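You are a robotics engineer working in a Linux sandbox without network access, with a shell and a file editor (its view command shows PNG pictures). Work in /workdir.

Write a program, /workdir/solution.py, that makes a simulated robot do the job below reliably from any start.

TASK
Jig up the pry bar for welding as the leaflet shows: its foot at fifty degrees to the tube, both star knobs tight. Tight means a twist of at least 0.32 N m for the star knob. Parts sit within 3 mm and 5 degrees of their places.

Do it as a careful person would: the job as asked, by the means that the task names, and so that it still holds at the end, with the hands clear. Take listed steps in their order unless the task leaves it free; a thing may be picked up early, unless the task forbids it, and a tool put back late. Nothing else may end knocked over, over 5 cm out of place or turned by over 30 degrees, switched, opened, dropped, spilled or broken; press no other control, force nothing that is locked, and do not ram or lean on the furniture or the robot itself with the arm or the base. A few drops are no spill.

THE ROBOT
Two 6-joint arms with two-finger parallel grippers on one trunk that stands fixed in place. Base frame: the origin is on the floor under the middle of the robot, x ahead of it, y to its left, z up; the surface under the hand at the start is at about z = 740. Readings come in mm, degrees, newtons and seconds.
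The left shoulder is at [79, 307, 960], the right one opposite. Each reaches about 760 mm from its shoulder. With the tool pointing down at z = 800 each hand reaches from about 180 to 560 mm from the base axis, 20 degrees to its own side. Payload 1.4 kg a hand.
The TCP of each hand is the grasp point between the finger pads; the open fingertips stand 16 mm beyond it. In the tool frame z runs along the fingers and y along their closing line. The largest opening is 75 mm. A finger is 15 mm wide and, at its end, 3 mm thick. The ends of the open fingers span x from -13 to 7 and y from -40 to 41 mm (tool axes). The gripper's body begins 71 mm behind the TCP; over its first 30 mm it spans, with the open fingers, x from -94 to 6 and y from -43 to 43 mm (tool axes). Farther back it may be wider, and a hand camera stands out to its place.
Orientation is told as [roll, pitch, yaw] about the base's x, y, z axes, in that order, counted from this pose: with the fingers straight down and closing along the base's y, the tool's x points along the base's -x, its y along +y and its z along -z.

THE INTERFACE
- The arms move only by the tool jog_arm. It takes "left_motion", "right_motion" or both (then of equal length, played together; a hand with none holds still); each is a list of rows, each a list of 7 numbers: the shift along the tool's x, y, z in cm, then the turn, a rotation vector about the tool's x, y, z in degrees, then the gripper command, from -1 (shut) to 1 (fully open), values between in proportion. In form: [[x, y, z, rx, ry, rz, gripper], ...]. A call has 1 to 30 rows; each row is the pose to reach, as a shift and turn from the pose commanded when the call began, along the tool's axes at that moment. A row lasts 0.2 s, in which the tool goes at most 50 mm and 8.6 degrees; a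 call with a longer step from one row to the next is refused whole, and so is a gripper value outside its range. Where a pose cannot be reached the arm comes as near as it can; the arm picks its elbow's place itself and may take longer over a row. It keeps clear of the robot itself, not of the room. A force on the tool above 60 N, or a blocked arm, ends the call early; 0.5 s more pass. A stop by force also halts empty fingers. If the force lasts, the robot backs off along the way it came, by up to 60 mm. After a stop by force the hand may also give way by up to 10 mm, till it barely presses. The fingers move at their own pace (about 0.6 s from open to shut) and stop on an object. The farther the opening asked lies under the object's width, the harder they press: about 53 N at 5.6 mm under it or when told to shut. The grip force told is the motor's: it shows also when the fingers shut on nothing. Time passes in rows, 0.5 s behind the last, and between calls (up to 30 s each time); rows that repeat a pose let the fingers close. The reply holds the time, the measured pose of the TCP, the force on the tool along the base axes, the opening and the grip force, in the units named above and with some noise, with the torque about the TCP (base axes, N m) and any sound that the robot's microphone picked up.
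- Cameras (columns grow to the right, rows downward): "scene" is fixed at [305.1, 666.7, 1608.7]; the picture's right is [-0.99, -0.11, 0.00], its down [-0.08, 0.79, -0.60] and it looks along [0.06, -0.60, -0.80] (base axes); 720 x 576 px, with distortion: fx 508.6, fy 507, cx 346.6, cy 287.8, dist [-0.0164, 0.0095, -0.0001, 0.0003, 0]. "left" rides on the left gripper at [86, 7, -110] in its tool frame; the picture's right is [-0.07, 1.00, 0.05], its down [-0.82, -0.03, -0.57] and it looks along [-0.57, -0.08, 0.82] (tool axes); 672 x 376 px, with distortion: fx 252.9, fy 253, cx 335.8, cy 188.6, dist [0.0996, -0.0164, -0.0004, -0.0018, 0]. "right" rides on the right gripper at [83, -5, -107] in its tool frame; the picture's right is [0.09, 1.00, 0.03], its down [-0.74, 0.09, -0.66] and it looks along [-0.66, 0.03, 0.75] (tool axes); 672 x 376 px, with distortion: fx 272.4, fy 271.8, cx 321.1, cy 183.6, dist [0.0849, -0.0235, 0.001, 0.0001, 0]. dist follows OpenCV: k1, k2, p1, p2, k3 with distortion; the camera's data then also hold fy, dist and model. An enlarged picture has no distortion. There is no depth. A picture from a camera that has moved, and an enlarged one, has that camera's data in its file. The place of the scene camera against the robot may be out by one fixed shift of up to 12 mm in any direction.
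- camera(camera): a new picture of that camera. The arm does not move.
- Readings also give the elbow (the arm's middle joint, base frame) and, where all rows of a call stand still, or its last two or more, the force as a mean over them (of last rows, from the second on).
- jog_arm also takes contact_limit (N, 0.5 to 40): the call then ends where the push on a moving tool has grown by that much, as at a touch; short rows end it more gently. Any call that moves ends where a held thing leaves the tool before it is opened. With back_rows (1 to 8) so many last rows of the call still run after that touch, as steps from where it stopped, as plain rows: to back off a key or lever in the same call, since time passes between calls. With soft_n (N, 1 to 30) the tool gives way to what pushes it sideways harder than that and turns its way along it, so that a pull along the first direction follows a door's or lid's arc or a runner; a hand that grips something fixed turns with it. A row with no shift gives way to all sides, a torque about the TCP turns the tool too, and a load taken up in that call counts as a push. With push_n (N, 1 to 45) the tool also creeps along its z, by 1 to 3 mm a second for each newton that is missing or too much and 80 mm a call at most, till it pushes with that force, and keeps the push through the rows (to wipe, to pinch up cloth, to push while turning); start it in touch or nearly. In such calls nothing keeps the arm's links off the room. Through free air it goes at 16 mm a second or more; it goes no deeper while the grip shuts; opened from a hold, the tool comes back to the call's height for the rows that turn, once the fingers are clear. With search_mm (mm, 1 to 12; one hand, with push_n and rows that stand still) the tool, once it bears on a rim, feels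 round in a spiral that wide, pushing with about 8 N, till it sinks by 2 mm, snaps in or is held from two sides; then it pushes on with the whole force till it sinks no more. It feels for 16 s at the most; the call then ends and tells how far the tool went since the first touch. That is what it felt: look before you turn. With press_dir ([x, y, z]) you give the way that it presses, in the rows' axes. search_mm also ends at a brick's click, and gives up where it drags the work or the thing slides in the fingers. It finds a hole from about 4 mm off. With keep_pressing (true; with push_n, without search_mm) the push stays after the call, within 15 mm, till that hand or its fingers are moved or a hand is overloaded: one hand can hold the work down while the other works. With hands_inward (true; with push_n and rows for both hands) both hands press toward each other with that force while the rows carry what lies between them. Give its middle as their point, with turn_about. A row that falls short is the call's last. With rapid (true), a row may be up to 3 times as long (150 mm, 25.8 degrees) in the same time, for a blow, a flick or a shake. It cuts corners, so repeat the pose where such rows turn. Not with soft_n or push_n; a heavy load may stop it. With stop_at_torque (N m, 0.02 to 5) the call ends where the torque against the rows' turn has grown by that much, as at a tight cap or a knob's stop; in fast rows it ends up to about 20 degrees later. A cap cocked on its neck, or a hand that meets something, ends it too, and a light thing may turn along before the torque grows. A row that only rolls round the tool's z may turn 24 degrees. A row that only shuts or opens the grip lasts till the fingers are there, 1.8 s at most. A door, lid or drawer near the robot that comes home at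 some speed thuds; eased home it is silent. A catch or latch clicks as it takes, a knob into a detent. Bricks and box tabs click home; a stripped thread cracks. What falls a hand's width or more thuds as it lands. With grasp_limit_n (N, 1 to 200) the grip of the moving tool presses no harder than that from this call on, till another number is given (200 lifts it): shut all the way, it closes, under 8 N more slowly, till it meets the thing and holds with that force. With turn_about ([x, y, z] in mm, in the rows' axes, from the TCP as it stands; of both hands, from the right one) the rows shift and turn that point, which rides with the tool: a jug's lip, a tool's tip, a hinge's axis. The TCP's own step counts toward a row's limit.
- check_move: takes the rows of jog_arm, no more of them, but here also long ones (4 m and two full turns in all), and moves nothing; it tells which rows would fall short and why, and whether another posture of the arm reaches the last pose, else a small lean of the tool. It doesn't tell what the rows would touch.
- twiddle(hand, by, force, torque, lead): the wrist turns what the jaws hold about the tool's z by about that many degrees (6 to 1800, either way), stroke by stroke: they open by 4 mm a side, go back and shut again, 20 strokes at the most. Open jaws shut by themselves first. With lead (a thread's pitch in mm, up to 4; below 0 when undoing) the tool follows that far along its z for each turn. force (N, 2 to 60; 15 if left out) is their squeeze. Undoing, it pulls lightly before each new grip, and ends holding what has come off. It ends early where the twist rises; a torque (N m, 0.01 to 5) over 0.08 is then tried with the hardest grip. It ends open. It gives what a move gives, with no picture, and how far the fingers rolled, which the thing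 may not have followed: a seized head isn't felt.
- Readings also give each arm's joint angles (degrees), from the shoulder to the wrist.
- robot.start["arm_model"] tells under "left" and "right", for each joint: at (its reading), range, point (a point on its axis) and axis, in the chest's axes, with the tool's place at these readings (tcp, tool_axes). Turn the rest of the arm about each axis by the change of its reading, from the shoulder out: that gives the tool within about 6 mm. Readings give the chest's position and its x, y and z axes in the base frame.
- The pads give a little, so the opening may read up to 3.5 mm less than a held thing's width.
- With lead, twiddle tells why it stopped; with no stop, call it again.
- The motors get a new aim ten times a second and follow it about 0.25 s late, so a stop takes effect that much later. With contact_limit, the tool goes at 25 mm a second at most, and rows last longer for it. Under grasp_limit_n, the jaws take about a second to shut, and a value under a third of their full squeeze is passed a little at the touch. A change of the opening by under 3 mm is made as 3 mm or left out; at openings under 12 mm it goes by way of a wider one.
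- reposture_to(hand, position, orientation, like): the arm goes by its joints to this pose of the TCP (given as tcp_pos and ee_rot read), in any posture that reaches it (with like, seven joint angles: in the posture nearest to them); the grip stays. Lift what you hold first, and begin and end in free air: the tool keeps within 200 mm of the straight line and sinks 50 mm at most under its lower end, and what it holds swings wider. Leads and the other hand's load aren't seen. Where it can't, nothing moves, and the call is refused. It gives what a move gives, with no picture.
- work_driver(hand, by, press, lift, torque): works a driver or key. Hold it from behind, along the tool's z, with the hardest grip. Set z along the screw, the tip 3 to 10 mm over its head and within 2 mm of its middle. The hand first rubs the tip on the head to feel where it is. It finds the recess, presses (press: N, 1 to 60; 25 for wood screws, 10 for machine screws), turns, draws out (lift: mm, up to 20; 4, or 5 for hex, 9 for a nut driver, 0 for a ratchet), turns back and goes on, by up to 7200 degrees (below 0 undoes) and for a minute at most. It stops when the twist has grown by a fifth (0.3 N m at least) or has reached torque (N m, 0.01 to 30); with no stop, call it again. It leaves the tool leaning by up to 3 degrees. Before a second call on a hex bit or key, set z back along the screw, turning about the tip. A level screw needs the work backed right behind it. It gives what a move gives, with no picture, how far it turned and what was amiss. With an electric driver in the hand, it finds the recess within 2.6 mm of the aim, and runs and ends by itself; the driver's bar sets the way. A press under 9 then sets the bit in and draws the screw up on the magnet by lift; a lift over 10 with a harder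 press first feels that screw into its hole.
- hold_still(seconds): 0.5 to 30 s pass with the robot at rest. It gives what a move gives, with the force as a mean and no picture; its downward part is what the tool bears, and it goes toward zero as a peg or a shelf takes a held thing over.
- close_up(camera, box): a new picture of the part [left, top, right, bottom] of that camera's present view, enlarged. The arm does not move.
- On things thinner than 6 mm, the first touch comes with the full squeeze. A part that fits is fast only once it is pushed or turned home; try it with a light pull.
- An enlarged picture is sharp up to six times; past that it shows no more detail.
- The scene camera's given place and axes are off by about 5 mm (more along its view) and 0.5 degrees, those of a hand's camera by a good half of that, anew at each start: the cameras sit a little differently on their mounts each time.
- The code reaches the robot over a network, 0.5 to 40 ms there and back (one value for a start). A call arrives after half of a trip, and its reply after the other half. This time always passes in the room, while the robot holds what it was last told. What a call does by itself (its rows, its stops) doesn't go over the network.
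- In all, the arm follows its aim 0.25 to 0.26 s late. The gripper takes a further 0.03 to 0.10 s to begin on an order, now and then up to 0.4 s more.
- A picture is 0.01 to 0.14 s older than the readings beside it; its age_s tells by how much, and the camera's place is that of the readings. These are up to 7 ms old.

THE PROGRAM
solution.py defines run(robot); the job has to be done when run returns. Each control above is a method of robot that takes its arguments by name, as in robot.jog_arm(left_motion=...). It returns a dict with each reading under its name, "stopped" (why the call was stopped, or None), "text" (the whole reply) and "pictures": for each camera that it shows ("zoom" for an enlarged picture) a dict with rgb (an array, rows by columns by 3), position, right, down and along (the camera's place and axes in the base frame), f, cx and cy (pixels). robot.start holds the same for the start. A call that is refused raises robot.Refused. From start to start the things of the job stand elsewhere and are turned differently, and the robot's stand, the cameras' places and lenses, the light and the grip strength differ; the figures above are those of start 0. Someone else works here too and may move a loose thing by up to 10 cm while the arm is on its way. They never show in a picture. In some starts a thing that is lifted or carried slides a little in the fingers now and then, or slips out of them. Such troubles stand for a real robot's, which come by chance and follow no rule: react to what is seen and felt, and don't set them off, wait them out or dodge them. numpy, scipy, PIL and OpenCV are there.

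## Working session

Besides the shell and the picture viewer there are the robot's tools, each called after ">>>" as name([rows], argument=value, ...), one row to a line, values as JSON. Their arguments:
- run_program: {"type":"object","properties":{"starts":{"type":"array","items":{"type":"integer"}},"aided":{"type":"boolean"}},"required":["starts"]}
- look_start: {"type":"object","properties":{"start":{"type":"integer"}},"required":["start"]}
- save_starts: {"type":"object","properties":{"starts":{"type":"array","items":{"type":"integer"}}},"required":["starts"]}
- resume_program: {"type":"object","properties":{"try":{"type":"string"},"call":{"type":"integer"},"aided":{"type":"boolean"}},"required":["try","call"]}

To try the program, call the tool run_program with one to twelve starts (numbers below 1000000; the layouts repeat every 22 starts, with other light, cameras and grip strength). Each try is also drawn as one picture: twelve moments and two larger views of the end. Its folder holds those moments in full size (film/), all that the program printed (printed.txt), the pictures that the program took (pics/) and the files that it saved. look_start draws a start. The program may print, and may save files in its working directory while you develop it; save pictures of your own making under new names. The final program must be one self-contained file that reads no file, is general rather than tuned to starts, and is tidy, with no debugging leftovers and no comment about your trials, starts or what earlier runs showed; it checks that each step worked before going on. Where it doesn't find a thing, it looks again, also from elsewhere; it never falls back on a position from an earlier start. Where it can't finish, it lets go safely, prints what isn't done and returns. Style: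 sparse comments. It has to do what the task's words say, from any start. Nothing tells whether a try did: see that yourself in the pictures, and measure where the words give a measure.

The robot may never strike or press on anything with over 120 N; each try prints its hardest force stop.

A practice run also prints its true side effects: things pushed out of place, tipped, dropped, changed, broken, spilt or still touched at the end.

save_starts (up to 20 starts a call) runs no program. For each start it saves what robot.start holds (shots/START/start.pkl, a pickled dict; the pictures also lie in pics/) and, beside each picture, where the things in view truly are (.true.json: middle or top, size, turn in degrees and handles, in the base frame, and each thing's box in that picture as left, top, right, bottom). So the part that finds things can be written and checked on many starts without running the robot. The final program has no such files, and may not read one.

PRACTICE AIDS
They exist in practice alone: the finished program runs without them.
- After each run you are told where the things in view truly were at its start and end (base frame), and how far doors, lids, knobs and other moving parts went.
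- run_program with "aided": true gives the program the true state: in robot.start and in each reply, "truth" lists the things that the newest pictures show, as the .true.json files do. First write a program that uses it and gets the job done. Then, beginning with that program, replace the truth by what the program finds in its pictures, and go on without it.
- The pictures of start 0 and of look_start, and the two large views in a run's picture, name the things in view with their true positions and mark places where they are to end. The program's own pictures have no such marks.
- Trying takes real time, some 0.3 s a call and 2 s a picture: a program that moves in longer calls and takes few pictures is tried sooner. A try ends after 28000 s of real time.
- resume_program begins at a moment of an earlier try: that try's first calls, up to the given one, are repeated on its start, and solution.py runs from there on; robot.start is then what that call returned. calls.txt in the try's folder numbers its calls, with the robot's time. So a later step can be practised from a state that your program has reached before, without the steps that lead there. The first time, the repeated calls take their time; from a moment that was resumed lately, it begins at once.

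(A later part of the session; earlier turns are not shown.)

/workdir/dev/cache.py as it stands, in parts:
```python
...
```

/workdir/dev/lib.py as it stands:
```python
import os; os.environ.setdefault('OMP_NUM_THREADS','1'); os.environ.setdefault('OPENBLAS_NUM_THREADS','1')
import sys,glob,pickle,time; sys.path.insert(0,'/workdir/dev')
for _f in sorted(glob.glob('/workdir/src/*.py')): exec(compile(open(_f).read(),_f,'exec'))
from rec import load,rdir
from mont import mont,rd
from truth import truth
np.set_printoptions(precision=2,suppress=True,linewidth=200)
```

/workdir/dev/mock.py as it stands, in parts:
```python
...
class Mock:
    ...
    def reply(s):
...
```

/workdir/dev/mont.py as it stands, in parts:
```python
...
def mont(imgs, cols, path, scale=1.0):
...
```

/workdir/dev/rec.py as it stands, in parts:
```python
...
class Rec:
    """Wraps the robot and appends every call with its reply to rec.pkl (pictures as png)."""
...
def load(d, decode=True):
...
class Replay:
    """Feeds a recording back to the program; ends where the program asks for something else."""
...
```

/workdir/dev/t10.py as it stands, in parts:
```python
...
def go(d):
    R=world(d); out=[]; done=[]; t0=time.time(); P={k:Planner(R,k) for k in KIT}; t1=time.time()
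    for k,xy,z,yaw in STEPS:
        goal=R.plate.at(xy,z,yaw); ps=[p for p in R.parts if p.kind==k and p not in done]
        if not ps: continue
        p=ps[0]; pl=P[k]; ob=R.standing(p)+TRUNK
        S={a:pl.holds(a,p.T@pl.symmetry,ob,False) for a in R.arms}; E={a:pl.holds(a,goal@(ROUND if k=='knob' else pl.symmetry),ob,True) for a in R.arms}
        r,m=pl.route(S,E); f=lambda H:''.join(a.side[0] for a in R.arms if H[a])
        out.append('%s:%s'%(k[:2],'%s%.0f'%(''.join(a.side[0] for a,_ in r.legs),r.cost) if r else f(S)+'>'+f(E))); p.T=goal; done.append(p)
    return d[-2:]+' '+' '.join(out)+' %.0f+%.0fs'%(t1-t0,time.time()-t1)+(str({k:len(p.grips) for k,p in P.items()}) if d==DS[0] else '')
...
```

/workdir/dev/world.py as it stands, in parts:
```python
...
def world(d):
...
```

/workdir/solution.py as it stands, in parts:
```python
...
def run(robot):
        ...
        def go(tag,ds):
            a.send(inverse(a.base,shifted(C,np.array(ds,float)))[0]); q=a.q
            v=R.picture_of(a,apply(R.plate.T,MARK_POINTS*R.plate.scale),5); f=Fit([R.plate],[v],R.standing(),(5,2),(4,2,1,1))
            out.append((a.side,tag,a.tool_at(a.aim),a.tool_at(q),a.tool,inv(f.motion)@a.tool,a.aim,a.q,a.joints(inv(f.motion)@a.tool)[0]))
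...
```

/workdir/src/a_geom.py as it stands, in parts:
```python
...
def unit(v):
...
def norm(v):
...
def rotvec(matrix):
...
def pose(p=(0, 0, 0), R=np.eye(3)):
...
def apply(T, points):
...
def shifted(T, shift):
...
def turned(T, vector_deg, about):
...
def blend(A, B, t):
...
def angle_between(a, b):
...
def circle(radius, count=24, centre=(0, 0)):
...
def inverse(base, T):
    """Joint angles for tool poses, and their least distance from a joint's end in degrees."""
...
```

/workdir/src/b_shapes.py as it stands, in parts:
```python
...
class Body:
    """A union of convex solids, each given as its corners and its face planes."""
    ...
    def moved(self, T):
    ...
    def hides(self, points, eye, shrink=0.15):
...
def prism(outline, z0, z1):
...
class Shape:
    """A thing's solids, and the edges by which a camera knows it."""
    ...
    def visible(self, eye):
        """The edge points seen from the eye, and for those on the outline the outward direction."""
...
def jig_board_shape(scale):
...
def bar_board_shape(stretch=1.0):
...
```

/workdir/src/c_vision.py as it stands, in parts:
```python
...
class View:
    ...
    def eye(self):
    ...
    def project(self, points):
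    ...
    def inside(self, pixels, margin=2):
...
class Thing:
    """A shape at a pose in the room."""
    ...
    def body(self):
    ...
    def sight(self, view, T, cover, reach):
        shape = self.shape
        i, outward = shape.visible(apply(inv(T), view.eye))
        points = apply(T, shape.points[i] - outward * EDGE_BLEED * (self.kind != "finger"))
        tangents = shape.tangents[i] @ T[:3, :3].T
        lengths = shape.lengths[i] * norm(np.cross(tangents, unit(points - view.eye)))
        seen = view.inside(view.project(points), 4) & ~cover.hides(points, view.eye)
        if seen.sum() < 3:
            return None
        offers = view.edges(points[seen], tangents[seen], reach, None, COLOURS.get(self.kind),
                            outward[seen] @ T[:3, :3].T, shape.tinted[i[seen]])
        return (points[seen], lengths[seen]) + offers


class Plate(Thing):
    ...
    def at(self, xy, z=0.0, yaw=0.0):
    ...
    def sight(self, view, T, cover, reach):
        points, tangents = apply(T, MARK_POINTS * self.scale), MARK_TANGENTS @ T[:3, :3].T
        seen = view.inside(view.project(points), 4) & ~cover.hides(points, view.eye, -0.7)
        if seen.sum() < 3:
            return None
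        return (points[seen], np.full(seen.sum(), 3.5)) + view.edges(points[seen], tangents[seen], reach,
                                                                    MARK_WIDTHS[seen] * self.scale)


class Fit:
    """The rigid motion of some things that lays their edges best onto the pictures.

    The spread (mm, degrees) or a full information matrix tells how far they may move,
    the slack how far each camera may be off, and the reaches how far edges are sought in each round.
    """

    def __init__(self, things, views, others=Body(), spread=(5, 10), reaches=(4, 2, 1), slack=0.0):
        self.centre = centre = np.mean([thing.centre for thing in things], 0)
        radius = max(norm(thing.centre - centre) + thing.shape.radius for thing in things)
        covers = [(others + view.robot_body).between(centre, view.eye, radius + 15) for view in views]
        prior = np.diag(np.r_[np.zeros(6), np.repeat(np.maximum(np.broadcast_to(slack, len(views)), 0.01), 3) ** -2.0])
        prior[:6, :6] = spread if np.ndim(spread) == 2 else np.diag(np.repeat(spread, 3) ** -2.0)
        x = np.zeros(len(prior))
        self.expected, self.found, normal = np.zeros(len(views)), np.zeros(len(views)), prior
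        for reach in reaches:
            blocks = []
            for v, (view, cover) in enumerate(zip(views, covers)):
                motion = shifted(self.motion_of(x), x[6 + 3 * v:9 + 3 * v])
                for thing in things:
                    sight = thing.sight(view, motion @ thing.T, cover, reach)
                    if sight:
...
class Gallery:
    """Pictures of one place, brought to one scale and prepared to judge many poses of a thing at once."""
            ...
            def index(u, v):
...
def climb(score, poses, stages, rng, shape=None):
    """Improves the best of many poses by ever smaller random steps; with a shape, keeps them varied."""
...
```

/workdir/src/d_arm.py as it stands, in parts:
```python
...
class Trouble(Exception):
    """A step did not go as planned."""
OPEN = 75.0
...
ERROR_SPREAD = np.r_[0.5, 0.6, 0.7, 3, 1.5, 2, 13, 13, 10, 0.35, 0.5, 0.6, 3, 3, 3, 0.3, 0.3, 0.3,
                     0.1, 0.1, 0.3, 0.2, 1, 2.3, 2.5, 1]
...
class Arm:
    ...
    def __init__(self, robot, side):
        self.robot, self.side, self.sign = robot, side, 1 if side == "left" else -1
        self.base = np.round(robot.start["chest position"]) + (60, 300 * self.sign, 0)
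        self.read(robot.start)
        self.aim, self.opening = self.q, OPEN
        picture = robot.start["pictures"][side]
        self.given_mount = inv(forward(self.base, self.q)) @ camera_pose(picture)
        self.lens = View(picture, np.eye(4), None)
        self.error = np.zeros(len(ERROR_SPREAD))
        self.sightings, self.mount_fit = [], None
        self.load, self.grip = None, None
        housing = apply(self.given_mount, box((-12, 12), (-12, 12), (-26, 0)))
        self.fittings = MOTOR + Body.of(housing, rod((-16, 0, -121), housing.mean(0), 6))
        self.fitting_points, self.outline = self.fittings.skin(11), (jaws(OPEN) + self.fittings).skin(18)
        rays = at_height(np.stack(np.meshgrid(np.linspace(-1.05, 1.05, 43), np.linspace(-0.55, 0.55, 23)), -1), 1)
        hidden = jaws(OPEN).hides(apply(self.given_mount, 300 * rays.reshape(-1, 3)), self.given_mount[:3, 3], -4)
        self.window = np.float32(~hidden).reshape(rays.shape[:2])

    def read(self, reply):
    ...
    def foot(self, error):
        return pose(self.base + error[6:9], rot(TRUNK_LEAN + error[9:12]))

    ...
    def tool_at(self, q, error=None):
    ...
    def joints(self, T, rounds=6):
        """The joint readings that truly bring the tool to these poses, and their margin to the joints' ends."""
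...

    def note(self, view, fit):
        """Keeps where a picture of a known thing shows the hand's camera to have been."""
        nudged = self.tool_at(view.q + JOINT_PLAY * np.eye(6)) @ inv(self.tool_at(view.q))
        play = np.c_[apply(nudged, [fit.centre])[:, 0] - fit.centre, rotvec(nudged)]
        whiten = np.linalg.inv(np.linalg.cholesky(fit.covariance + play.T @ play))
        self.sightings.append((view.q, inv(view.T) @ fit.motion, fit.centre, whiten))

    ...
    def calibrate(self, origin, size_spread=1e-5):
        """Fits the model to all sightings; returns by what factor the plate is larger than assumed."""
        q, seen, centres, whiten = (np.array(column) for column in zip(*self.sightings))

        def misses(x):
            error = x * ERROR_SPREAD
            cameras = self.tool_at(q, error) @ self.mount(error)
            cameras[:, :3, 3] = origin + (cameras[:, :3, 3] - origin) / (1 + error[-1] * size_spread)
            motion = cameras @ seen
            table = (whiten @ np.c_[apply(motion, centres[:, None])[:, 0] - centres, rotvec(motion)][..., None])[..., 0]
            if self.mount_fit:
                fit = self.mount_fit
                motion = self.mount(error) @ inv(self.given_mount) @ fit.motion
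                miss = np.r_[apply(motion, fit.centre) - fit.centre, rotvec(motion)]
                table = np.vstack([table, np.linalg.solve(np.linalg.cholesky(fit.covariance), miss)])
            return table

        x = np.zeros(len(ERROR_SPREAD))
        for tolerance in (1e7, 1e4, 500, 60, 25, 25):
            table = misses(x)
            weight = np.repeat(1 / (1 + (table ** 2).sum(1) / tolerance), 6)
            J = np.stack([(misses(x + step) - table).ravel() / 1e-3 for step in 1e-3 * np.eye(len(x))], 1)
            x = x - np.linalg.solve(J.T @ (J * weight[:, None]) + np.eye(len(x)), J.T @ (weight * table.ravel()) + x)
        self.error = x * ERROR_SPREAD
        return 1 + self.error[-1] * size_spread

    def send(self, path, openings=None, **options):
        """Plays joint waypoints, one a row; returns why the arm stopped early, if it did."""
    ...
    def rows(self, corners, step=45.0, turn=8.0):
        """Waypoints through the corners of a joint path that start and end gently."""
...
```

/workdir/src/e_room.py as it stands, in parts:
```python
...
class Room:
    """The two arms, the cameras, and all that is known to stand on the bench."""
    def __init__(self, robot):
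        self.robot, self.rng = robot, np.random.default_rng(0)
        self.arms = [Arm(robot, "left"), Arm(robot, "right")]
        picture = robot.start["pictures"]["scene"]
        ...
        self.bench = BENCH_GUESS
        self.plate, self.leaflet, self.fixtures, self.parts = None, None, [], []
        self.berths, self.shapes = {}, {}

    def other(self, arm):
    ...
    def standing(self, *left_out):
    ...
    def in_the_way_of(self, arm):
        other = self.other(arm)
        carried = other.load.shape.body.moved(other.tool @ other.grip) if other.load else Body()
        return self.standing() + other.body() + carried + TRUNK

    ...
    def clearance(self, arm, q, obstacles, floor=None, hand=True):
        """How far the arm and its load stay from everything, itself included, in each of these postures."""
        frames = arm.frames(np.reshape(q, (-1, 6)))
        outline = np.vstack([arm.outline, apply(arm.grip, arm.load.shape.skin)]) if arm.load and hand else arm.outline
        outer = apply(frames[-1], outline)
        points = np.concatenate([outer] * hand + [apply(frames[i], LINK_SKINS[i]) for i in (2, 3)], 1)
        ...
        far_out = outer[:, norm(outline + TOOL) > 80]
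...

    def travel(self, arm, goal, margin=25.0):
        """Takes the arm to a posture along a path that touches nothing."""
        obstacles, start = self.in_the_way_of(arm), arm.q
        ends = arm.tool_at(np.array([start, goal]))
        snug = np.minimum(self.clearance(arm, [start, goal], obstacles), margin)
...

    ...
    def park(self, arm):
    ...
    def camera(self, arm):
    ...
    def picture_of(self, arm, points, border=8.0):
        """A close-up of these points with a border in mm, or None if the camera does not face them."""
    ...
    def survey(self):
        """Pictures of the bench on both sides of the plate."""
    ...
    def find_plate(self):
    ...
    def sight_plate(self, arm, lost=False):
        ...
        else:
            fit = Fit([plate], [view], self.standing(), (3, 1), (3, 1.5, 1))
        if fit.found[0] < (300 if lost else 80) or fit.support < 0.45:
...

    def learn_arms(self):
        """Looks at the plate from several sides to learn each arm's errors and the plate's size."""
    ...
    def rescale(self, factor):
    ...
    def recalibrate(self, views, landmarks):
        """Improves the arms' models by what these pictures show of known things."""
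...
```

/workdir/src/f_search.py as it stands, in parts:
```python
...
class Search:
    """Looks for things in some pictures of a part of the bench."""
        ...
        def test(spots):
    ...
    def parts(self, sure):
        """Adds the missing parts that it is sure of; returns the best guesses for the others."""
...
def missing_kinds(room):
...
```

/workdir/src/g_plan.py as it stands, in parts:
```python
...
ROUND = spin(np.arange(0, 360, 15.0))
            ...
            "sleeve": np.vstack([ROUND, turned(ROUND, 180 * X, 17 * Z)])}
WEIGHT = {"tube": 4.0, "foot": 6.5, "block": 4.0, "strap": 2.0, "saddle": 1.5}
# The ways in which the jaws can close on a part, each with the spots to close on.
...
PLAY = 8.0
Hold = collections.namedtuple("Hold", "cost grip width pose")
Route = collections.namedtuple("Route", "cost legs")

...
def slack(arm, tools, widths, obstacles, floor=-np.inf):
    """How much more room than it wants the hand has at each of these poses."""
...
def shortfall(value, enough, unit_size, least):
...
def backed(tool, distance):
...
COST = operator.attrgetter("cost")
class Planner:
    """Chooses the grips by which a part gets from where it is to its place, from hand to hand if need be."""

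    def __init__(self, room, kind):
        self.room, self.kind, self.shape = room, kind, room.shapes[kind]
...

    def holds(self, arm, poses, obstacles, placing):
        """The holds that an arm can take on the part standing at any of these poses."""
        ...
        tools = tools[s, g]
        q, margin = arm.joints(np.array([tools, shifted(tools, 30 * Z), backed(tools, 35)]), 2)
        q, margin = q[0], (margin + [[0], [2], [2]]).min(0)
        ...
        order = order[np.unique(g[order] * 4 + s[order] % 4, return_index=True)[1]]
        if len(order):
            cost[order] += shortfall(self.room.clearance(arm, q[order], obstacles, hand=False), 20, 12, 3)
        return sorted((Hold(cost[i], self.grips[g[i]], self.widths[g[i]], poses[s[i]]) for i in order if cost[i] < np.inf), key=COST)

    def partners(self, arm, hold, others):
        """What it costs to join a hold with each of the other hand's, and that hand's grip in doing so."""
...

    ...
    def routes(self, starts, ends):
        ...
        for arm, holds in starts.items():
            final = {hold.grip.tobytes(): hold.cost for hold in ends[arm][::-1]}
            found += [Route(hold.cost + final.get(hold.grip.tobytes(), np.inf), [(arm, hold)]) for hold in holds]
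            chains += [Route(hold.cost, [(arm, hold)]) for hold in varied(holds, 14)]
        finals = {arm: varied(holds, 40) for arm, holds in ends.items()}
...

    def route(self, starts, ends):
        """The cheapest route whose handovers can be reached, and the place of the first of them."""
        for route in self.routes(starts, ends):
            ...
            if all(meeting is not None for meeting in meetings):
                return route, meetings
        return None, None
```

```bash
cd /workdir/dev && cat > t11.py <<'E'
from cache import *
import matplotlib; matplotlib.use('Agg'); import matplotlib.pyplot as plt
E
python t11.py 2>&1 | tail -1; cat > t11.py <<'E'
from cache import *
O=pickle.load(open('/workdir/runs/019_start0/fine.pkl','rb')); ims=[]
for side in('left','right'):
    o=[x for x in O if x[0]==side]; A=np.array([[T[:3,3] for T in x[2:6]] for x in o]); A-=A[0,0]; A[:,3]-=(A[:,3]-A[:,2]).mean(0)
    print(side,'read-pic',(A[:,1]-A[:,2]).std(0),'true-read',(A[:,3]-A[:,2]).std(0),'true-aim',(A[:,3]-A[:,0]).std(0))
    for tag in('same','down','circ'):
        i=[k for k,x in enumerate(o) if x[1]==tag]; print(tag,'true sd',A[i,3].std(0),'read sd',A[i,2].std(0),'read mean',A[i,2].mean(0))
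    for j in range(3):
        im=np.full((200,540,3),255,np.uint8)
        for v in range(-4,5): cv2.line(im,(0,100-v*22),(540,100-v*22),(225,)*3)
        for k,c in((0,(0,0,0)),(2,(0,0,255)),(3,(255,0,0))): cv2.polylines(im,[np.int32(np.c_[np.arange(len(A))*8+5,100-22*A[:,k,j]])],False,c,1,cv2.LINE_AA)
        ims.append(im)
mont([ims[i] for i in(0,3,1,4,2,5)],2,'/tmp/a.png')
E
python t11.py
```

```text
ModuleNotFoundError: No module named 'matplotlib'
left read-pic [0.17 0.13 0.15] true-read [0. 0. 0.] true-aim [0.84 0.61 1.51]
same true sd [0. 0. 0.] read sd [0. 0. 0.] read mean [-1.23 -0.5   1.34]
down true sd [0.56 0.39 0.49] read sd [0.56 0.39 0.49] read mean [-0.28 -0.41  2.26]
circ true sd [0.69 0.6  0.93] read sd [0.69 0.6  0.93] read mean [-0.45 -0.17 -0.66]
right read-pic [0.12 0.16 0.17] true-read [0. 0. 0.] true-aim [0.98 1.33 1.99]
same true sd [0. 0. 0.] read sd [0. 0. 0.] read mean [-1.43 -1.05 -0.42]
down true sd [0.42 0.45 1.41] read sd [0.42 0.45 1.41] read mean [-1.05 -0.61 -1.08]
circ true sd [0.91 0.9  1.92] read sd [0.91 0.9  1.92] read mean [-0.13 -0.37 -0.63]
```

View /tmp/a.png

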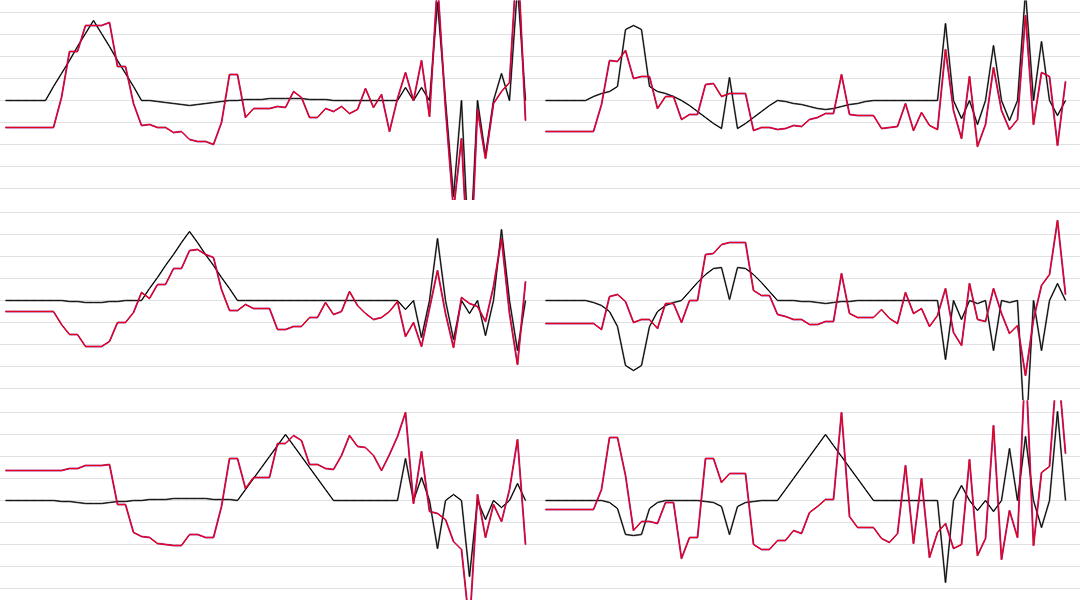

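```bash
cd /workdir && sed -i 's/Fit(\[plate\], \[view\], self.standing(), /Fit([plate], [view], self.standing(plate), /' src/e_room.py && sed -i 's/\[v\],R.standing(),/[v],R.standing(R.plate),/' solution.py && mkdir -p /tmp/rp && cd /tmp/rp && python - <<'E'
exec(open('/workdir/solution.py').read())
from rec import Replay
run(Replay('/workdir/runs/019_start0'))
E
cd /workdir/dev; sed -i 's#/workdir/runs/019_start0/fine.pkl#/tmp/rp/fine.pkl#' t11.py; cat >> t11.py <<'E'
o=[x for x in O if x[0]=='left']; A=np.array([x[6:9] for x in o]); A-=A[0,0]; A[:,2]-=(A[:,2]-A[:,1]).mean(0); ims=ims[:3]
for j in range(6):
    im=np.full((200,540,3),255,np.uint8)
    for v in range(-4,5): cv2.line(im,(0,100-v*22),(540,100-v*22),(225,)*3)
    for k,c in((0,(0,0,0)),(1,(0,0,255)),(2,(255,0,0))): cv2.polylines(im,[np.int32(np.c_[np.arange(len(A))*8+5,100-110*A[:,k,j]])],False,c,1,cv2.LINE_AA)
    ims.append(im)
mont(ims,3,'/tmp/a.png',.85); print(o[0][6])
E
python t11.py
```

```text
left read-pic [0.17 0.13 0.15] true-read [0.44 0.78 0.35] true-aim [1.04 1.14 1.81]
same true sd [0.01 0.   0.  ] read sd [0. 0. 0.] read mean [-1.23 -0.5   1.34]
down true sd [0.54 0.28 0.48] read sd [0.56 0.39 0.49] read mean [-0.28 -0.41  2.26]
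circ true sd [0.78 0.67 1.11] read sd [0.69 0.6  0.93] read mean [-0.45 -0.17 -0.66]
right read-pic [0.12 0.16 0.17] true-read [1.62 3.53 1.66] true-aim [2.03 2.95 1.56]
same true sd [0.64 1.72 0.48] read sd [0. 0. 0.] read mean [-1.43 -1.05 -0.42]
down true sd [0.54 3.18 1.21] read sd [0.42 0.45 1.41] read mean [-1.05 -0.61 -1.08]
circ true sd [1.12 2.97 0.49] read sd [0.91 0.9  1.92] read mean [-0.13 -0.37 -0.63]
[-27.3   62.    50.27  50.74  -0.97   3.13]
```

View /tmp/a.png

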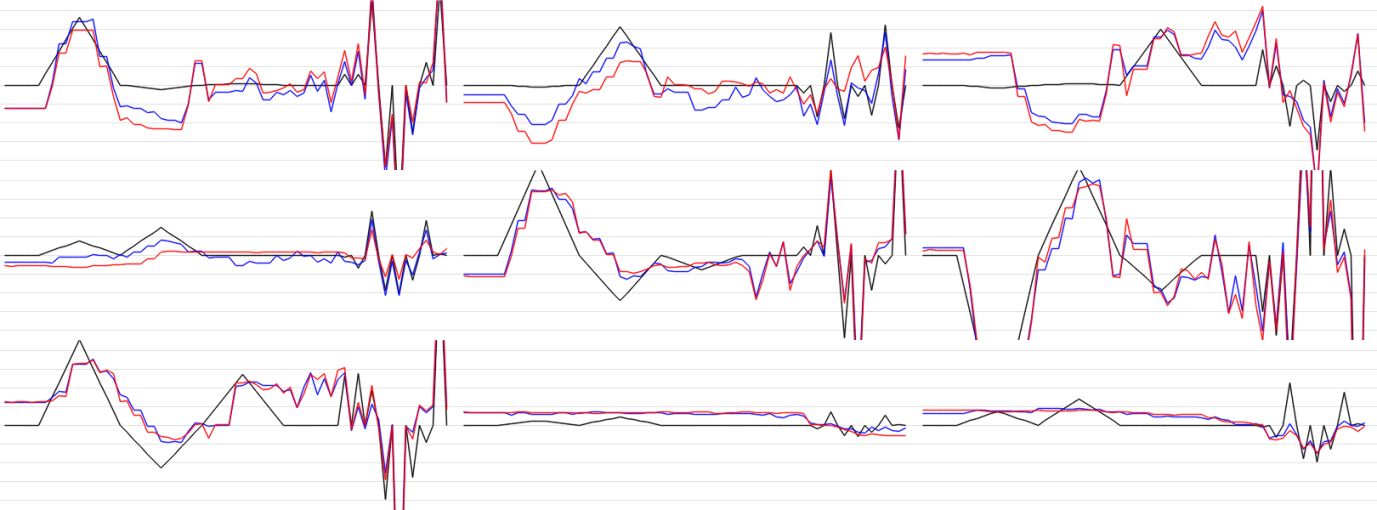

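```bash
cd /workdir
python - <<'E'
p='src/c_vision.py'; s=open(p).read()
s=s.replace("~cover.hides(points, view.eye, -0.7)","~cover.hides(points + 1.5 * unit(view.eye - points) / unit(view.eye - points)[:, 2:], view.eye, -0.7)")
s=s.replace('''        seen = view.inside(view.project(points), 4) & ~cover.hides(points + 1.5 * unit(view.eye - points) / unit(view.eye - points)[:, 2:], view.eye, -0.7)
''','''        back = self.T @ inv(T)
        seen = view.inside(view.project(points), 4) & ~cover.hides(apply(back, points) + Z, apply(back, view.eye), -0.9)
''')
s=s.replace('''        seen = view.inside(view.project(points), 4) & ~cover.hides(points, view.eye)
''','''        seen = view.inside(view.project(points), 4) & ~cover.hides(apply(self.T, shape.points[i]), view.eye)
''')
s=s.replace('''        back = self.T @ inv(T)
        seen = view.inside(view.project(points), 4) & ~cover.hides(apply(back, points) + Z, apply(back, view.eye), -0.9)
''','''        hidden = cover.hides(apply(self.T, MARK_POINTS * self.scale + Z), view.eye, -0.9)
        seen = view.inside(view.project(points), 4) & ~hidden
''')
open(p,'w').write(s)
p='src/d_arm.py'; s=open(p).read()
s=s.replace("        self.error = np.zeros(len(ERROR_SPREAD))\n","        self.error, self.fix = np.zeros(len(ERROR_SPREAD)), np.eye(4)\n")
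s=s.replace("        return pose(self.base + error[6:9]","        return self.fix @ pose(self.base + error[6:9]")
s=s.replace("""        q, seen, centres, whiten = (np.array(column) for column in zip(*self.sightings))
""","""        q, seen, centres, whiten = (np.array(column) for column in zip(*self.sightings))
        self.fix = np.eye(4)
""")
s+='''
    def line(self, T, step=12.0, **options):
        """Moves the tool straight to a pose, as far as the arm reaches; returns why it stopped early, if it did."""
        distance, angle = gap(self.tool, T)
        q, margin = self.joints(blend(self.tool, T, np.linspace(0, 1, int(max(distance / step, angle / 5)) + 2)))
        return self.send(q[1:max(np.cumprod(margin > min(margin[0] - 1, -2)).sum(), 2)], **options)

    def reach(self, T, tolerance=3.0):
        """Moves the tool straight to a pose and makes up for the joints' lag."""
        stopped, target = self.line(T), self.aim
        for _ in range(4):
            if not stopped and gap(self.tool, self.tool_at(target))[0] > tolerance:
                stopped = self.send(target + np.clip(self.aim - self.q, -1, 1))
        if stopped:
            raise Trouble(f"the {self.side} arm was stopped: {stopped}")

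    def open(self, opening):
        self.send(self.aim, min(opening, OPEN))
'''
open(p,'w').write(s)
p='src/e_room.py'; s=open(p).read()
s=s.replace("        obstacles, start = self.in_the_way_of(arm), arm.q\n","        obstacles, start, arm.fix = self.in_the_way_of(arm), arm.q, np.eye(4)\n")
open(p,'w').write(s)
p='src/g_plan.py'; s=open(p).read()
s=s.replace("shifted(tools, 30 * Z), backed(tools, 35)","shifted(tools, (DEPTH[self.kind] + 12) * Z), backed(tools, 35)")
s=s.replace('''WEIGHT = {''','''# How far each part goes down between first meeting the jig and sitting in its place.
DEPTH = {"chill": 12, "saddle": 12, "pin": 13, "block": 12, "tube": 17, "sleeve": 20, "foot": 35, "strap": 23, "knob": 13}
WEIGHT = {''')
s=s.replace('''        if len(order):
            cost[order] += shortfall(self.room.clearance(arm, q[order], obstacles, hand=False), 20, 12, 3)
''','''        if len(order):
            cost[order] += shortfall(self.room.clearance(arm, q[order], obstacles, hand=False), 20, 12, 3)
            cost[order] += shortfall(slack(arm, backed(tools[order], 20), self.widths[g[order]] + PLAY, obstacles), 2, 2.5, -1)
''')
open(p,'w').write(s)
E
cat > src/h_hands.py <<'E'


# ---------------------------------------------------------------- handling

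class Lost(Trouble):
    """A part is not where it was thought to be."""


class Hands:
    """Takes parts up, hands them over and sets them in, guided by the cameras."""

    def __init__(self, room):
        self.room = room
        self.studs = Shape([prism(circle(4, 16, spot), 0, STUD_TOP) for spot in STUDS], scale=room.plate.scale)

    def pictures(self, cameras, thing, border):
        views = [self.room.picture_of(camera, apply(thing.T, thing.shape.corners), border) for camera in cameras]
        return [view for view in views if view]

    def locate(self, part, arm, spread=(4, 6), scene_slack=2.0):
        """Finds a part near where it is thought to be, with this arm's camera and the scene camera."""
        room, cover = self.room, self.room.standing(part)
        views = self.pictures([arm, None], part, 18)
        slacks = [0 if view.arm else scene_slack for view in views]
        fits = [Fit([part], views, cover, spread, reaches, slacks) for reaches in ((2, 1, 0.7), (5, 3, 1.5, 0.7))]
        if max(fit.support for fit in fits) < 0.75:
            gallery = Gallery(part.kind, part.shape, part.centre, views, cover)
            steps = room.rng.multivariate_normal(np.zeros(6), np.linalg.inv(information(spread)), 3000) * 2
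            tried = shifted(turned(part.T, steps[:, 3:], part.centre), steps[:, :3])
            for T in climb(gallery.score, tried, [(12, 40, 1.2, 2), (3, 60, 0.6, 1)], room.rng, part.shape)[0]:
                fits.append(Fit([Thing(part.kind, part.shape, T)], views, cover, spread, (3, 1.5, 0.7), slacks))
        fit = max(fits, key=lambda each: each.support - gap(each.T, part.T)[0] / 200)
        if fit.support < 0.42:
            raise Lost(f"the {part.kind} is not where it was")
        part.T = fit.T
        return fit

    def inspect(self, arm, scene_slack=2.0):
        """Finds how the part sits in the fingers."""
        part, axes = arm.load, np.kron(np.eye(2), arm.tool[:3, :3])
        part.T = arm.tool @ arm.grip
        self.locate(part, arm, axes @ np.diag(np.array([3, 0.7, 3, 3, 8, 3]) ** -2.0) @ axes.T, scene_slack)
        arm.grip = inv(arm.tool) @ part.T

    def sight_jig(self, arm):
        """Corrects the arm's model, for this place only, by what its camera sees of the jig."""
        room, plate = self.room, self.room.plate
        view = room.picture_of(arm, apply(plate.T, plate.shape.corners))
        marks = [plate, Thing("studs", self.studs, plate.T)] + room.seated
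        lever = np.eye(6)
        lever[:3, 3:] = np.radians(np.cross(np.eye(3), arm.tool[:3, 3] - np.mean([mark.centre for mark in marks], 0))).T
        spread = lever.T @ information((3, 0.7)) @ lever
        for reaches in ((3, 1.5, 0.8), (8, 5, 3, 1.5, 0.8), (16, 10, 6, 3, 1.5, 0.8)) if view else ():
            fit = Fit(marks, [view], room.standing() + arm.cargo(), spread, reaches)
            if fit.support > 0.55 and fit.found[0] > 100:
                arm.fix = inv(fit.motion) @ arm.fix
                return fit
        return None

    def go_near(self, arm, tool, way, distance):
        """Travels to a pose that lies as much of this distance short of the given one as the arm can reach."""
        q, margin = arm.joints(shifted(tool, np.outer(np.linspace(distance, 0, 8), way)))
        self.room.travel(arm, q[np.minimum(margin, 2).argmax()])

    def grasp(self, arm, part, grip, width, obstacles):
        """Brings the open jaws round the part, looking again on the way, and shuts them."""
        tool, planned = part.T @ grip, part.T
        plays = PLAY + np.arange(16, -1, -2)
        spare = slack(arm, np.tile(tool, (len(plays), 1, 1)), width + plays, obstacles, self.room.bench)
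        self.go_near(arm, backed(tool, 30), -tool[:3, 2], 35)
        arm.open(width + plays[np.minimum(spare + 2, plays / 2).argmax()])
        for distance in (18, 0):
            self.locate(part, arm)
            shift, turn = gap(part.T @ grip, planned @ grip)
            if shift > 10 or turn > 8:
                raise Trouble(f"the {part.kind} lies otherwise than it seemed")
            arm.reach(backed(part.T @ grip, distance), 3 if distance else 0.8)
        arm.open(0)
        if abs(arm.width - width + 1) > 6:
            arm.open(max(arm.width, width) + PLAY)
            arm.line(backed(arm.tool, 45))
            raise Trouble(f"the jaws missed the {part.kind}")
        held = inv(arm.tool) @ part.T
        arm.load, arm.grip, arm.grip_width = part, blend(held, inv(grip), 0.5), arm.width

    def pick(self, arm, part, hold):
        self.room.park(self.room.other(arm))
        self.grasp(arm, part, inv(part.T) @ hold.pose @ hold.grip, hold.width, self.room.standing(part))
        arm.reach(shifted(arm.tool, (DEPTH[part.kind] + 15) * Z), 10)
        self.inspect(arm)

    def let_go(self, arm):
        arm.load.T, arm.load = arm.tool @ arm.grip, None
        arm.open(arm.width + PLAY + 1.5)
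        arm.line(backed(arm.tool, 45))

    def hand_over(self, giver, grip, width, meeting):
        room, part = self.room, giver.load
        taker = room.other(giver)
        posture = giver.joints(meeting @ inv(giver.grip))[0]
        if room.clearance(giver, posture, taker.body())[0] < 35:
            room.park(taker)
        room.travel(giver, posture)
        self.inspect(giver)
        self.grasp(taker, part, grip, width, giver.body())
        self.let_go(giver)
        self.inspect(taker)

    def aim(self, arm, goal, height):
        """Holds the part right over its place; returns how far off to the side it still is."""
        for attempt in range(5):
            sighted = self.sight_jig(arm)
            self.inspect(arm, 0.4 if sighted else 2.0)
            miss = norm(apply(arm.load.T - goal, arm.load.shape.corners)[:, :2]).mean()
            if miss < 0.5 + 0.15 * attempt and attempt:
                break
            arm.reach(shifted(goal, height * Z) @ inv(arm.grip), 1.0)
        return miss

    def seat(self, arm, goal):
        part = arm.load
        depth = DEPTH[part.kind] * self.room.plate.scale
        self.room.park(self.room.other(arm))
        self.go_near(arm, shifted(goal @ inv(arm.grip), (depth + 12) * Z), Z, 10)
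        self.aim(arm, goal, depth + 4)
        self.press_home(arm, goal, depth)

    def press_home(self, arm, goal, depth):
        down = (arm.tool[:3, :3].T @ -Z).tolist()
        arm.send([arm.aim] * 2, push_n=10, search_mm=4, press_dir=down)
E
cat > src/i_job.py <<'E'


# ----------------------------------------------------------------- the job

Place = collections.namedtuple("Place", "kind spot height yaw", defaults=(0, 0))
STEPS = [
    [Place("chill", CHILL_HOLE)] + [Place("saddle", hole) for hole in SADDLE_HOLES],
    [Place("pin", hole) for hole in PIN_HOLES],
    [Place("block", BLOCK_HOLES[0])],
    [Place("tube", CHILL_HOLE, 15)],
    [Place("sleeve", CHILL_HOLE, 15)],
    [Place("foot", (86.6, -74.4), 0, 50)],
    [Place("strap", stud) for stud in STUDS],
    [Place("knob", stud, 45) for stud in STUDS],
]


class Job:
    def __init__(self, robot):
        self.room = Room(robot)
        self.filled = {}

    def take_stock(self):
        room = self.room
        room.find_plate()
        room.rescale(np.mean(room.learn_arms()))
        views = room.survey()
        board = Search(room, views).board([jig_board_shape(room.plate.scale)], 0.45)
        room.recalibrate(views, [room.plate] + [board] * bool(board))
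        search = Search(room, views)
        search.board([bar_board_shape(stretch) for stretch in (0.95, 1, 1.06)], 0.34)
        room.parts += [guess for guess in search.parts(0.7) if guess.merit > 0.58]

    def set_up(self):
        self.hands = Hands(self.room)
        self.planners = {kind: Planner(self.room, kind) for kind in KIT}

    def goals(self, place):
        goal = self.room.plate.at(*place[1:])
        return goal @ (ROUND if place.kind == "knob" else self.planners[place.kind].symmetry)

    def misfit(self, part, place):
        """How far a part is from its place, in mm and degrees."""
        distance, angle = gap(self.goals(place) @ pose(part.shape.centre), part.T @ pose(part.shape.centre))
        if len(angle) > 2:
            angle = angle_between(self.goals(place)[:, :3, 2], part.T[:3, 2])
        return distance.min(), angle.min()

    def plan(self, part, place):
        room, planner = self.room, self.planners[part.kind]
        obstacles = room.standing(part) + TRUNK
        ends = {arm: planner.holds(arm, self.goals(place), obstacles, True) for arm in room.arms}
        holder = next((arm for arm in room.arms if arm.load), None)
        if holder:
            held = Hold(0.0, inv(holder.grip), holder.width + 1, part.T)
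            ends[holder] += planner.holds(holder, self.goals(place), obstacles, True, held)
            return planner.route({holder: [held]}, ends)
        return planner.route({arm: planner.holds(arm, part.T @ planner.symmetry, obstacles, False) for arm in room.arms}, ends)

    def fit_one(self, places):
        room, hands = self.room, self.hands
        options = [(self.plan(part, place), part, place) for place in places for part in room.parts
                   if part.kind == place.kind and part not in room.seated]
        options = [option for option in options if option[0]]
        if not options:
            raise Trouble("no grip")
        route, part, place = min(options, key=lambda option: option[0].cost)
        arm, hold = route.legs[0]
        hands.pick(arm, part, hold)
        for _ in range(6):
            route = self.plan(part, place)
            if not route:
                raise Trouble("no way on")
            if len(route.legs) == 1:
                break
            hands.hand_over(arm, route.legs[1][1].grip, route.legs[1][1].width, route.pose)
            arm = room.other(arm)
        hands.seat(arm, route.pose)
        hands.let_go(arm)
        hands.locate(part, arm, scene_slack=0.4 if hands.sight_jig(arm) else 2.0)
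        distance, angle = self.misfit(part, place)
        if distance > 2 or angle > 3.5:
            raise Trouble(f"the {part.kind} sits {distance:.1f} mm and {angle:.1f} degrees off")
        room.seated.append(part)
        self.filled[place] = part
E
python - <<'E'
p='src/c_vision.py'; s=open(p).read()
s=s.replace("        prior[:6, :6] = spread if np.ndim(spread) == 2 else np.diag(np.repeat(spread, 3) ** -2.0)\n","        prior[:6, :6] = information(spread)\n")
s=s.replace("class Fit:","def information(spread):\n    return spread if np.ndim(spread) == 2 else np.diag(np.repeat(spread, 3) ** -2.0)\n\n\nclass Fit:")
open(p,'w').write(s)
p='src/d_arm.py'; s=open(p).read()
s=s.replace("        self.load, self.grip = None, None\n","        self.load, self.grip, self.grip_width = None, None, None\n")
s=s.replace("    def note(self, view, fit):","    def cargo(self):\n        return self.load.shape.body.moved(self.tool @ self.grip) if self.load else Body()\n\n    def note(self, view, fit):")
open(p,'w').write(s)
p='src/e_room.py'; s=open(p).read()
s=s.replace("""        carried = other.load.shape.body.moved(other.tool @ other.grip) if other.load else Body()
        return self.standing() + other.body() + carried + TRUNK""","""        return self.standing() + other.body() + other.cargo() + TRUNK""")
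s=s.replace("self.plate, self.leaflet, self.fixtures, self.parts = None, None, [], []","self.plate, self.leaflet, self.fixtures, self.parts, self.seated = None, None, [], [], []")
s=s.replace("""        outline = np.vstack([arm.outline, apply(arm.grip, arm.load.shape.skin)]) if arm.load and hand else arm.outline
""","""        outline = arm.outline - np.outer(np.sign(arm.outline[:, 1]) * (arm.outline[:, 2] > -58), Y) * (OPEN - arm.width) / 2
        outline = np.vstack([outline, apply(arm.grip, arm.load.shape.skin)]) if arm.load and hand else outline
""")
open(p,'w').write(s)
p='src/g_plan.py'; s=open(p).read()
s=s.replace('"Route", "cost legs")','"Route", "cost legs pose", defaults=[None])')
a=s.index("    def holds("); b=s.index("    def partners(")
s=s[:a]+'''    def holds(self, arm, poses, obstacles, placing, held=None):
        """The holds that an arm can have on the part at any of these poses: with any grip, or with the one it has."""
        costs, grips, widths = (np.array([value]) for value in held[:3]) if held else (self.costs, self.grips, self.widths)
        leeway = 3.0 * bool(held)
        tools = shifted(poses, leeway * Z)[:, None] @ grips
        s, g = np.nonzero((tools[..., 2, 2] < 0.1) & (inverse(arm.base, tools)[1] > -15))
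        if not len(s):
            return []
        tools, openings = tools[s, g], widths[g] + PLAY
        q, margin = arm.joints(np.array([tools, shifted(tools, (DEPTH[self.kind] + 12) * Z), backed(tools, 35)]), 3)
        q, margin = q[0], (margin + [[0], [2], [2]]).min(0)
        elevation = unit((tools @ arm.given_mount - tools)[:, :3, 3])[:, 2]
        cost = costs[g] + (angle_between(tools[:, :3, 2], -Z) / 50) ** 2 + shortfall(margin, 7, 5, 0.5 - leeway)
        cost += shortfall(elevation, 0.55, 0.3 if placing else 0.5, -0.2)
        i = np.flatnonzero(cost < np.inf)
        cost[i] += shortfall(slack(arm, tools[i], openings[i], obstacles, self.room.bench), 3.5, 2.5, -0.5 - leeway / 2)
        i = np.argsort(cost)[:np.isfinite(cost).sum()]
        i = i[np.unique(g[i] * 4 + s[i] % 4, return_index=True)[1]]
        if len(i):
            cost[i] += shortfall(self.room.clearance(arm, q[i], obstacles, hand=False), 20, 12, 3 - leeway)
            cost[i] += shortfall(slack(arm, backed(tools[i], 20), openings[i], obstacles), 2, 2.5, -1 - leeway / 2)
        return sorted((Hold(cost[k], grips[g[k]], widths[g[k]], poses[s[k]]) for k in i if cost[k] < np.inf), key=COST)

'''+s[b:]
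s=s.replace('''            final = {hold.grip.tobytes(): hold.cost for hold in ends[arm][::-1]}
            found += [Route(hold.cost + final.get(hold.grip.tobytes(), np.inf), [(arm, hold)]) for hold in holds]
''','''            final = {hold.grip.tobytes(): hold for hold in ends[arm][::-1]}
            found += [Route(hold.cost + end.cost, [(arm, hold)], end.pose)
                      for hold in holds if (end := final.get(hold.grip.tobytes()))]
''')
s=s.replace('''                return route, meetings
        return None, None''','''                return route._replace(pose=meetings[0]) if meetings else route
        return None''')
s=s.replace("The cheapest route whose handovers can be reached, and the place of the first of them.","The cheapest route whose handovers can be reached, with the pose to which the part goes first.")
open(p,'w').write(s)
E
cat > dev/trace.py <<'E'
"""Dev-only tracing: exec'd after the sources."""
import io
LOG=None; SHOTS=[]; ROBOT=None; JOB=None; LAST={}
def say(*a): print('%4d %4d'%(ROBOT.n,LAST.get('t',0)),*a,file=LOG)
def wrapm(cls,name,before=None,after=None):
    f=getattr(cls,name)
    @functools.wraps(f)
    def g(*a,**k):
        if before: before(*a,**k)
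        r=f(*a,**k)
        if after: after(r,*a,**k)
        return r
    setattr(cls,name,g)
def _draw(im,v,shape,T,col):
    i,_=shape.visible(apply(inv(T),v.eye)); s=shape
    a=v.project(apply(T,s.points[i]-s.tangents[i]*s.lengths[i,None]*.25)); b=v.project(apply(T,s.points[i]+s.tangents[i]*s.lengths[i,None]*.25))
    for p,q in zip(a,b):
        if max(np.abs(p).max(),np.abs(q).max())<3000: cv2.line(im,tuple(int(x*16) for x in p),tuple(int(x*16) for x in q),col,1,cv2.LINE_AA,4)
def shot(tag,fit,things):
    os.makedirs('o',exist_ok=True); ims=[]
    for v,sh in zip(fit.views,fit.shifts):
        im=v.rgb.copy()
        for t,T in things:
            if t.kind=='plate':
                for p in v.project(apply(T,MARK_POINTS*t.scale)):
                    if np.abs(p).max()<3000: cv2.circle(im,tuple(int(x*16) for x in p),10,(0,255,0),-1,cv2.LINE_AA,4)
            else: _draw(im,v,t.shape,shifted(T,sh),(255,0,255))
        if not v.arm: im=cv2.resize(im,(470,376),interpolation=cv2.INTER_AREA)
        ims.append(im)
    if ims:
        im=np.hstack(ims); cv2.putText(im,'%d %s %.2f'%(ROBOT.n,tag,fit.support),(4,22),0,.8,(255,255,0),2); cv2.imwrite('o/%04d_%s.jpg'%(ROBOT.n,tag),im[...,::-1])
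def extra(r): return [l[:150] for l in r['text'].split('\n') if not l.startswith(('left_','right_','chest','time','left joints','right joints'))]
class _P(pickle.Pickler):
    def persistent_id(s,o):
        if o is ROBOT: return 'robot'
        if isinstance(o,type) and globals().get(o.__name__) is o and o.__module__==Job.__module__: return o.__name__
class _U(pickle.Unpickler):
    def persistent_load(s,p): return ROBOT if p=='robot' else globals()[p]
def checkpoint(*a,**k):
    if JOB is None: return
    os.makedirs('cp',exist_ok=True); _P(open('cp/%04d.pkl'%ROBOT.n,'wb')).dump({k:v for k,v in vars(JOB).items() if k!='planners'})
def restore(path):
    global JOB
    JOB=Job.__new__(Job); vars(JOB).update(_U(open(path,'rb')).load()); JOB.set_up(); return JOB
def trace(robot):
    global LOG,ROBOT
    from rec import Rec
    ROBOT=Rec(robot); LOG=open('log.txt','w',buffering=1); cv2.setNumThreads(1)
    def fit_after(r,s,things,views,*a,**k): s.views=views; s.things=[(t,s.motion@t.T) for t in things]; LAST['fit']=s
    wrapm(Fit,'__init__',after=fit_after)
    def job_init(r,s,*a):
        global JOB
        JOB=s
    wrapm(Job,'__init__',after=job_init)
    def rd(r,s,reply):
        LAST['t']=reply['time']; e=extra(reply)
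        if e and ROBOT.n: say('   >',s.side[0],' | '.join(e))
    wrapm(Arm,'read',after=rd)
    Trouble.__init__=lambda s,*a:(Exception.__init__(s,*a),say('TROUBLE',a[0]),isinstance(s,Lost) and shot('lost',LAST['fit'],LAST['fit'].things))[0]
    def loc_b(s,part,*a,**k): LAST['T']=part.T
    def loc_a(fit,s,part,arm,*a,**k):
        R=arm.tool[:3,:3]; say('    see',part.kind,arm.side[0],'%.2f'%fit.support,(fit.found/(fit.expected+1)).round(1),'d',((part.centre-apply(LAST['T'],part.shape.centre))@R).round(1),(rotvec(part.T@inv(LAST['T']))@R).round(1),'sc %.1f'%norm(fit.shifts[-1])); shot(part.kind,fit,[(part,part.T)])
    wrapm(Hands,'locate',loc_b,loc_a)
    def sj(fit,s,arm,*a,**k):
        f=fit or LAST['fit']; p=arm.tool[:3,3]; say('    jig' if fit else '    NOJIG',arm.side[0],'%.2f %d'%(f.support,f.found[0]),(apply(f.motion,p)-p).round(1),rotvec(f.motion).round(1)); shot('jig',f,f.things)
    wrapm(Hands,'sight_jig',after=sj)
    wrapm(Hands,'pick',lambda s,arm,part,h:say(' pick',part.kind,arm.side,'cost %.1f lean %d'%(h.cost,angle_between((h.pose@h.grip)[:3,2],-Z))))
    wrapm(Hands,'grasp',after=lambda r,s,arm,part,grip,width,*a:say('  grasped %.1f of %.1f'%(arm.width,width),(inv(arm.tool)@part.T@grip)[:3,3].round(1)))
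    wrapm(Hands,'hand_over',lambda s,g,*a:say(' hand over from',g.side))
    wrapm(Hands,'seat',lambda s,arm,goal,*a:(checkpoint(),say(' seat',arm.load.kind,arm.side,'lean %d'%angle_between((goal@inv(arm.grip))[:3,2],-Z))))
    wrapm(Hands,'aim',after=lambda r,s,arm,goal,h,*a:(checkpoint(),say('  aimed %.1f'%r,(inv(goal)@arm.load.T)[:3,3].round(1),rotvec(inv(goal)@arm.load.T).round(1))))
    wrapm(Hands,'press_home',after=lambda r,s,arm,goal,*a:say('  pressed',r,(inv(goal)@arm.tool@arm.grip)[:3,3].round(1),arm.reply[arm.side+'_force']))
    wrapm(Job,'fit_one',checkpoint)
    wrapm(Job,'misfit',after=lambda r,s,part,place:say('MISFIT',part.kind,'%.1f mm %.1f deg'%r,(apply(inv(s.goals(place)[0]),part.centre)-part.shape.centre).round(1)))
    return ROBOT
E
cat > solution.py <<'E'
exec(open('/workdir/dev/lib.py').read()); exec(open('/workdir/dev/trace.py').read())
def run(robot):
    job=Job(trace(robot)); job.take_stock(); job.set_up(); say('stock',missing_kinds(job.room)); bad=0
    for step in STEPS[:-1]:
        while (todo:=[p for p in step if p not in job.filled]):
            try: job.fit_one(todo)
            except Trouble:
                bad+=1
                if bad>3 or any(a.load for a in job.room.arms): return
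    checkpoint()
E
cd dev && sed -i 's/r,m=pl.route/r=pl.route/' t10.py && sed -i 's/^STEPS=/STEPS_=/' world.py && sed -i 's/in STEPS:/in STEPS_:/' t10.py && python t10.py 56 65
```

```text
56 ch:l4 sa:l3 sa:l2 pi:l3 pi:l2 pi:r2 bl:l2 tu:rl8 sl:r6 fo:l7 st:l4 st:l3 kn:l6 kn:r6 1+5s
65 ch:r6 sa:l2 sa:l3 pi:l2 pi:l2 pi:lr8 bl:r3 tu:l4 sl:l4 fo:l7 st:rlrl16 st:l12 kn:l2 1+5s
```

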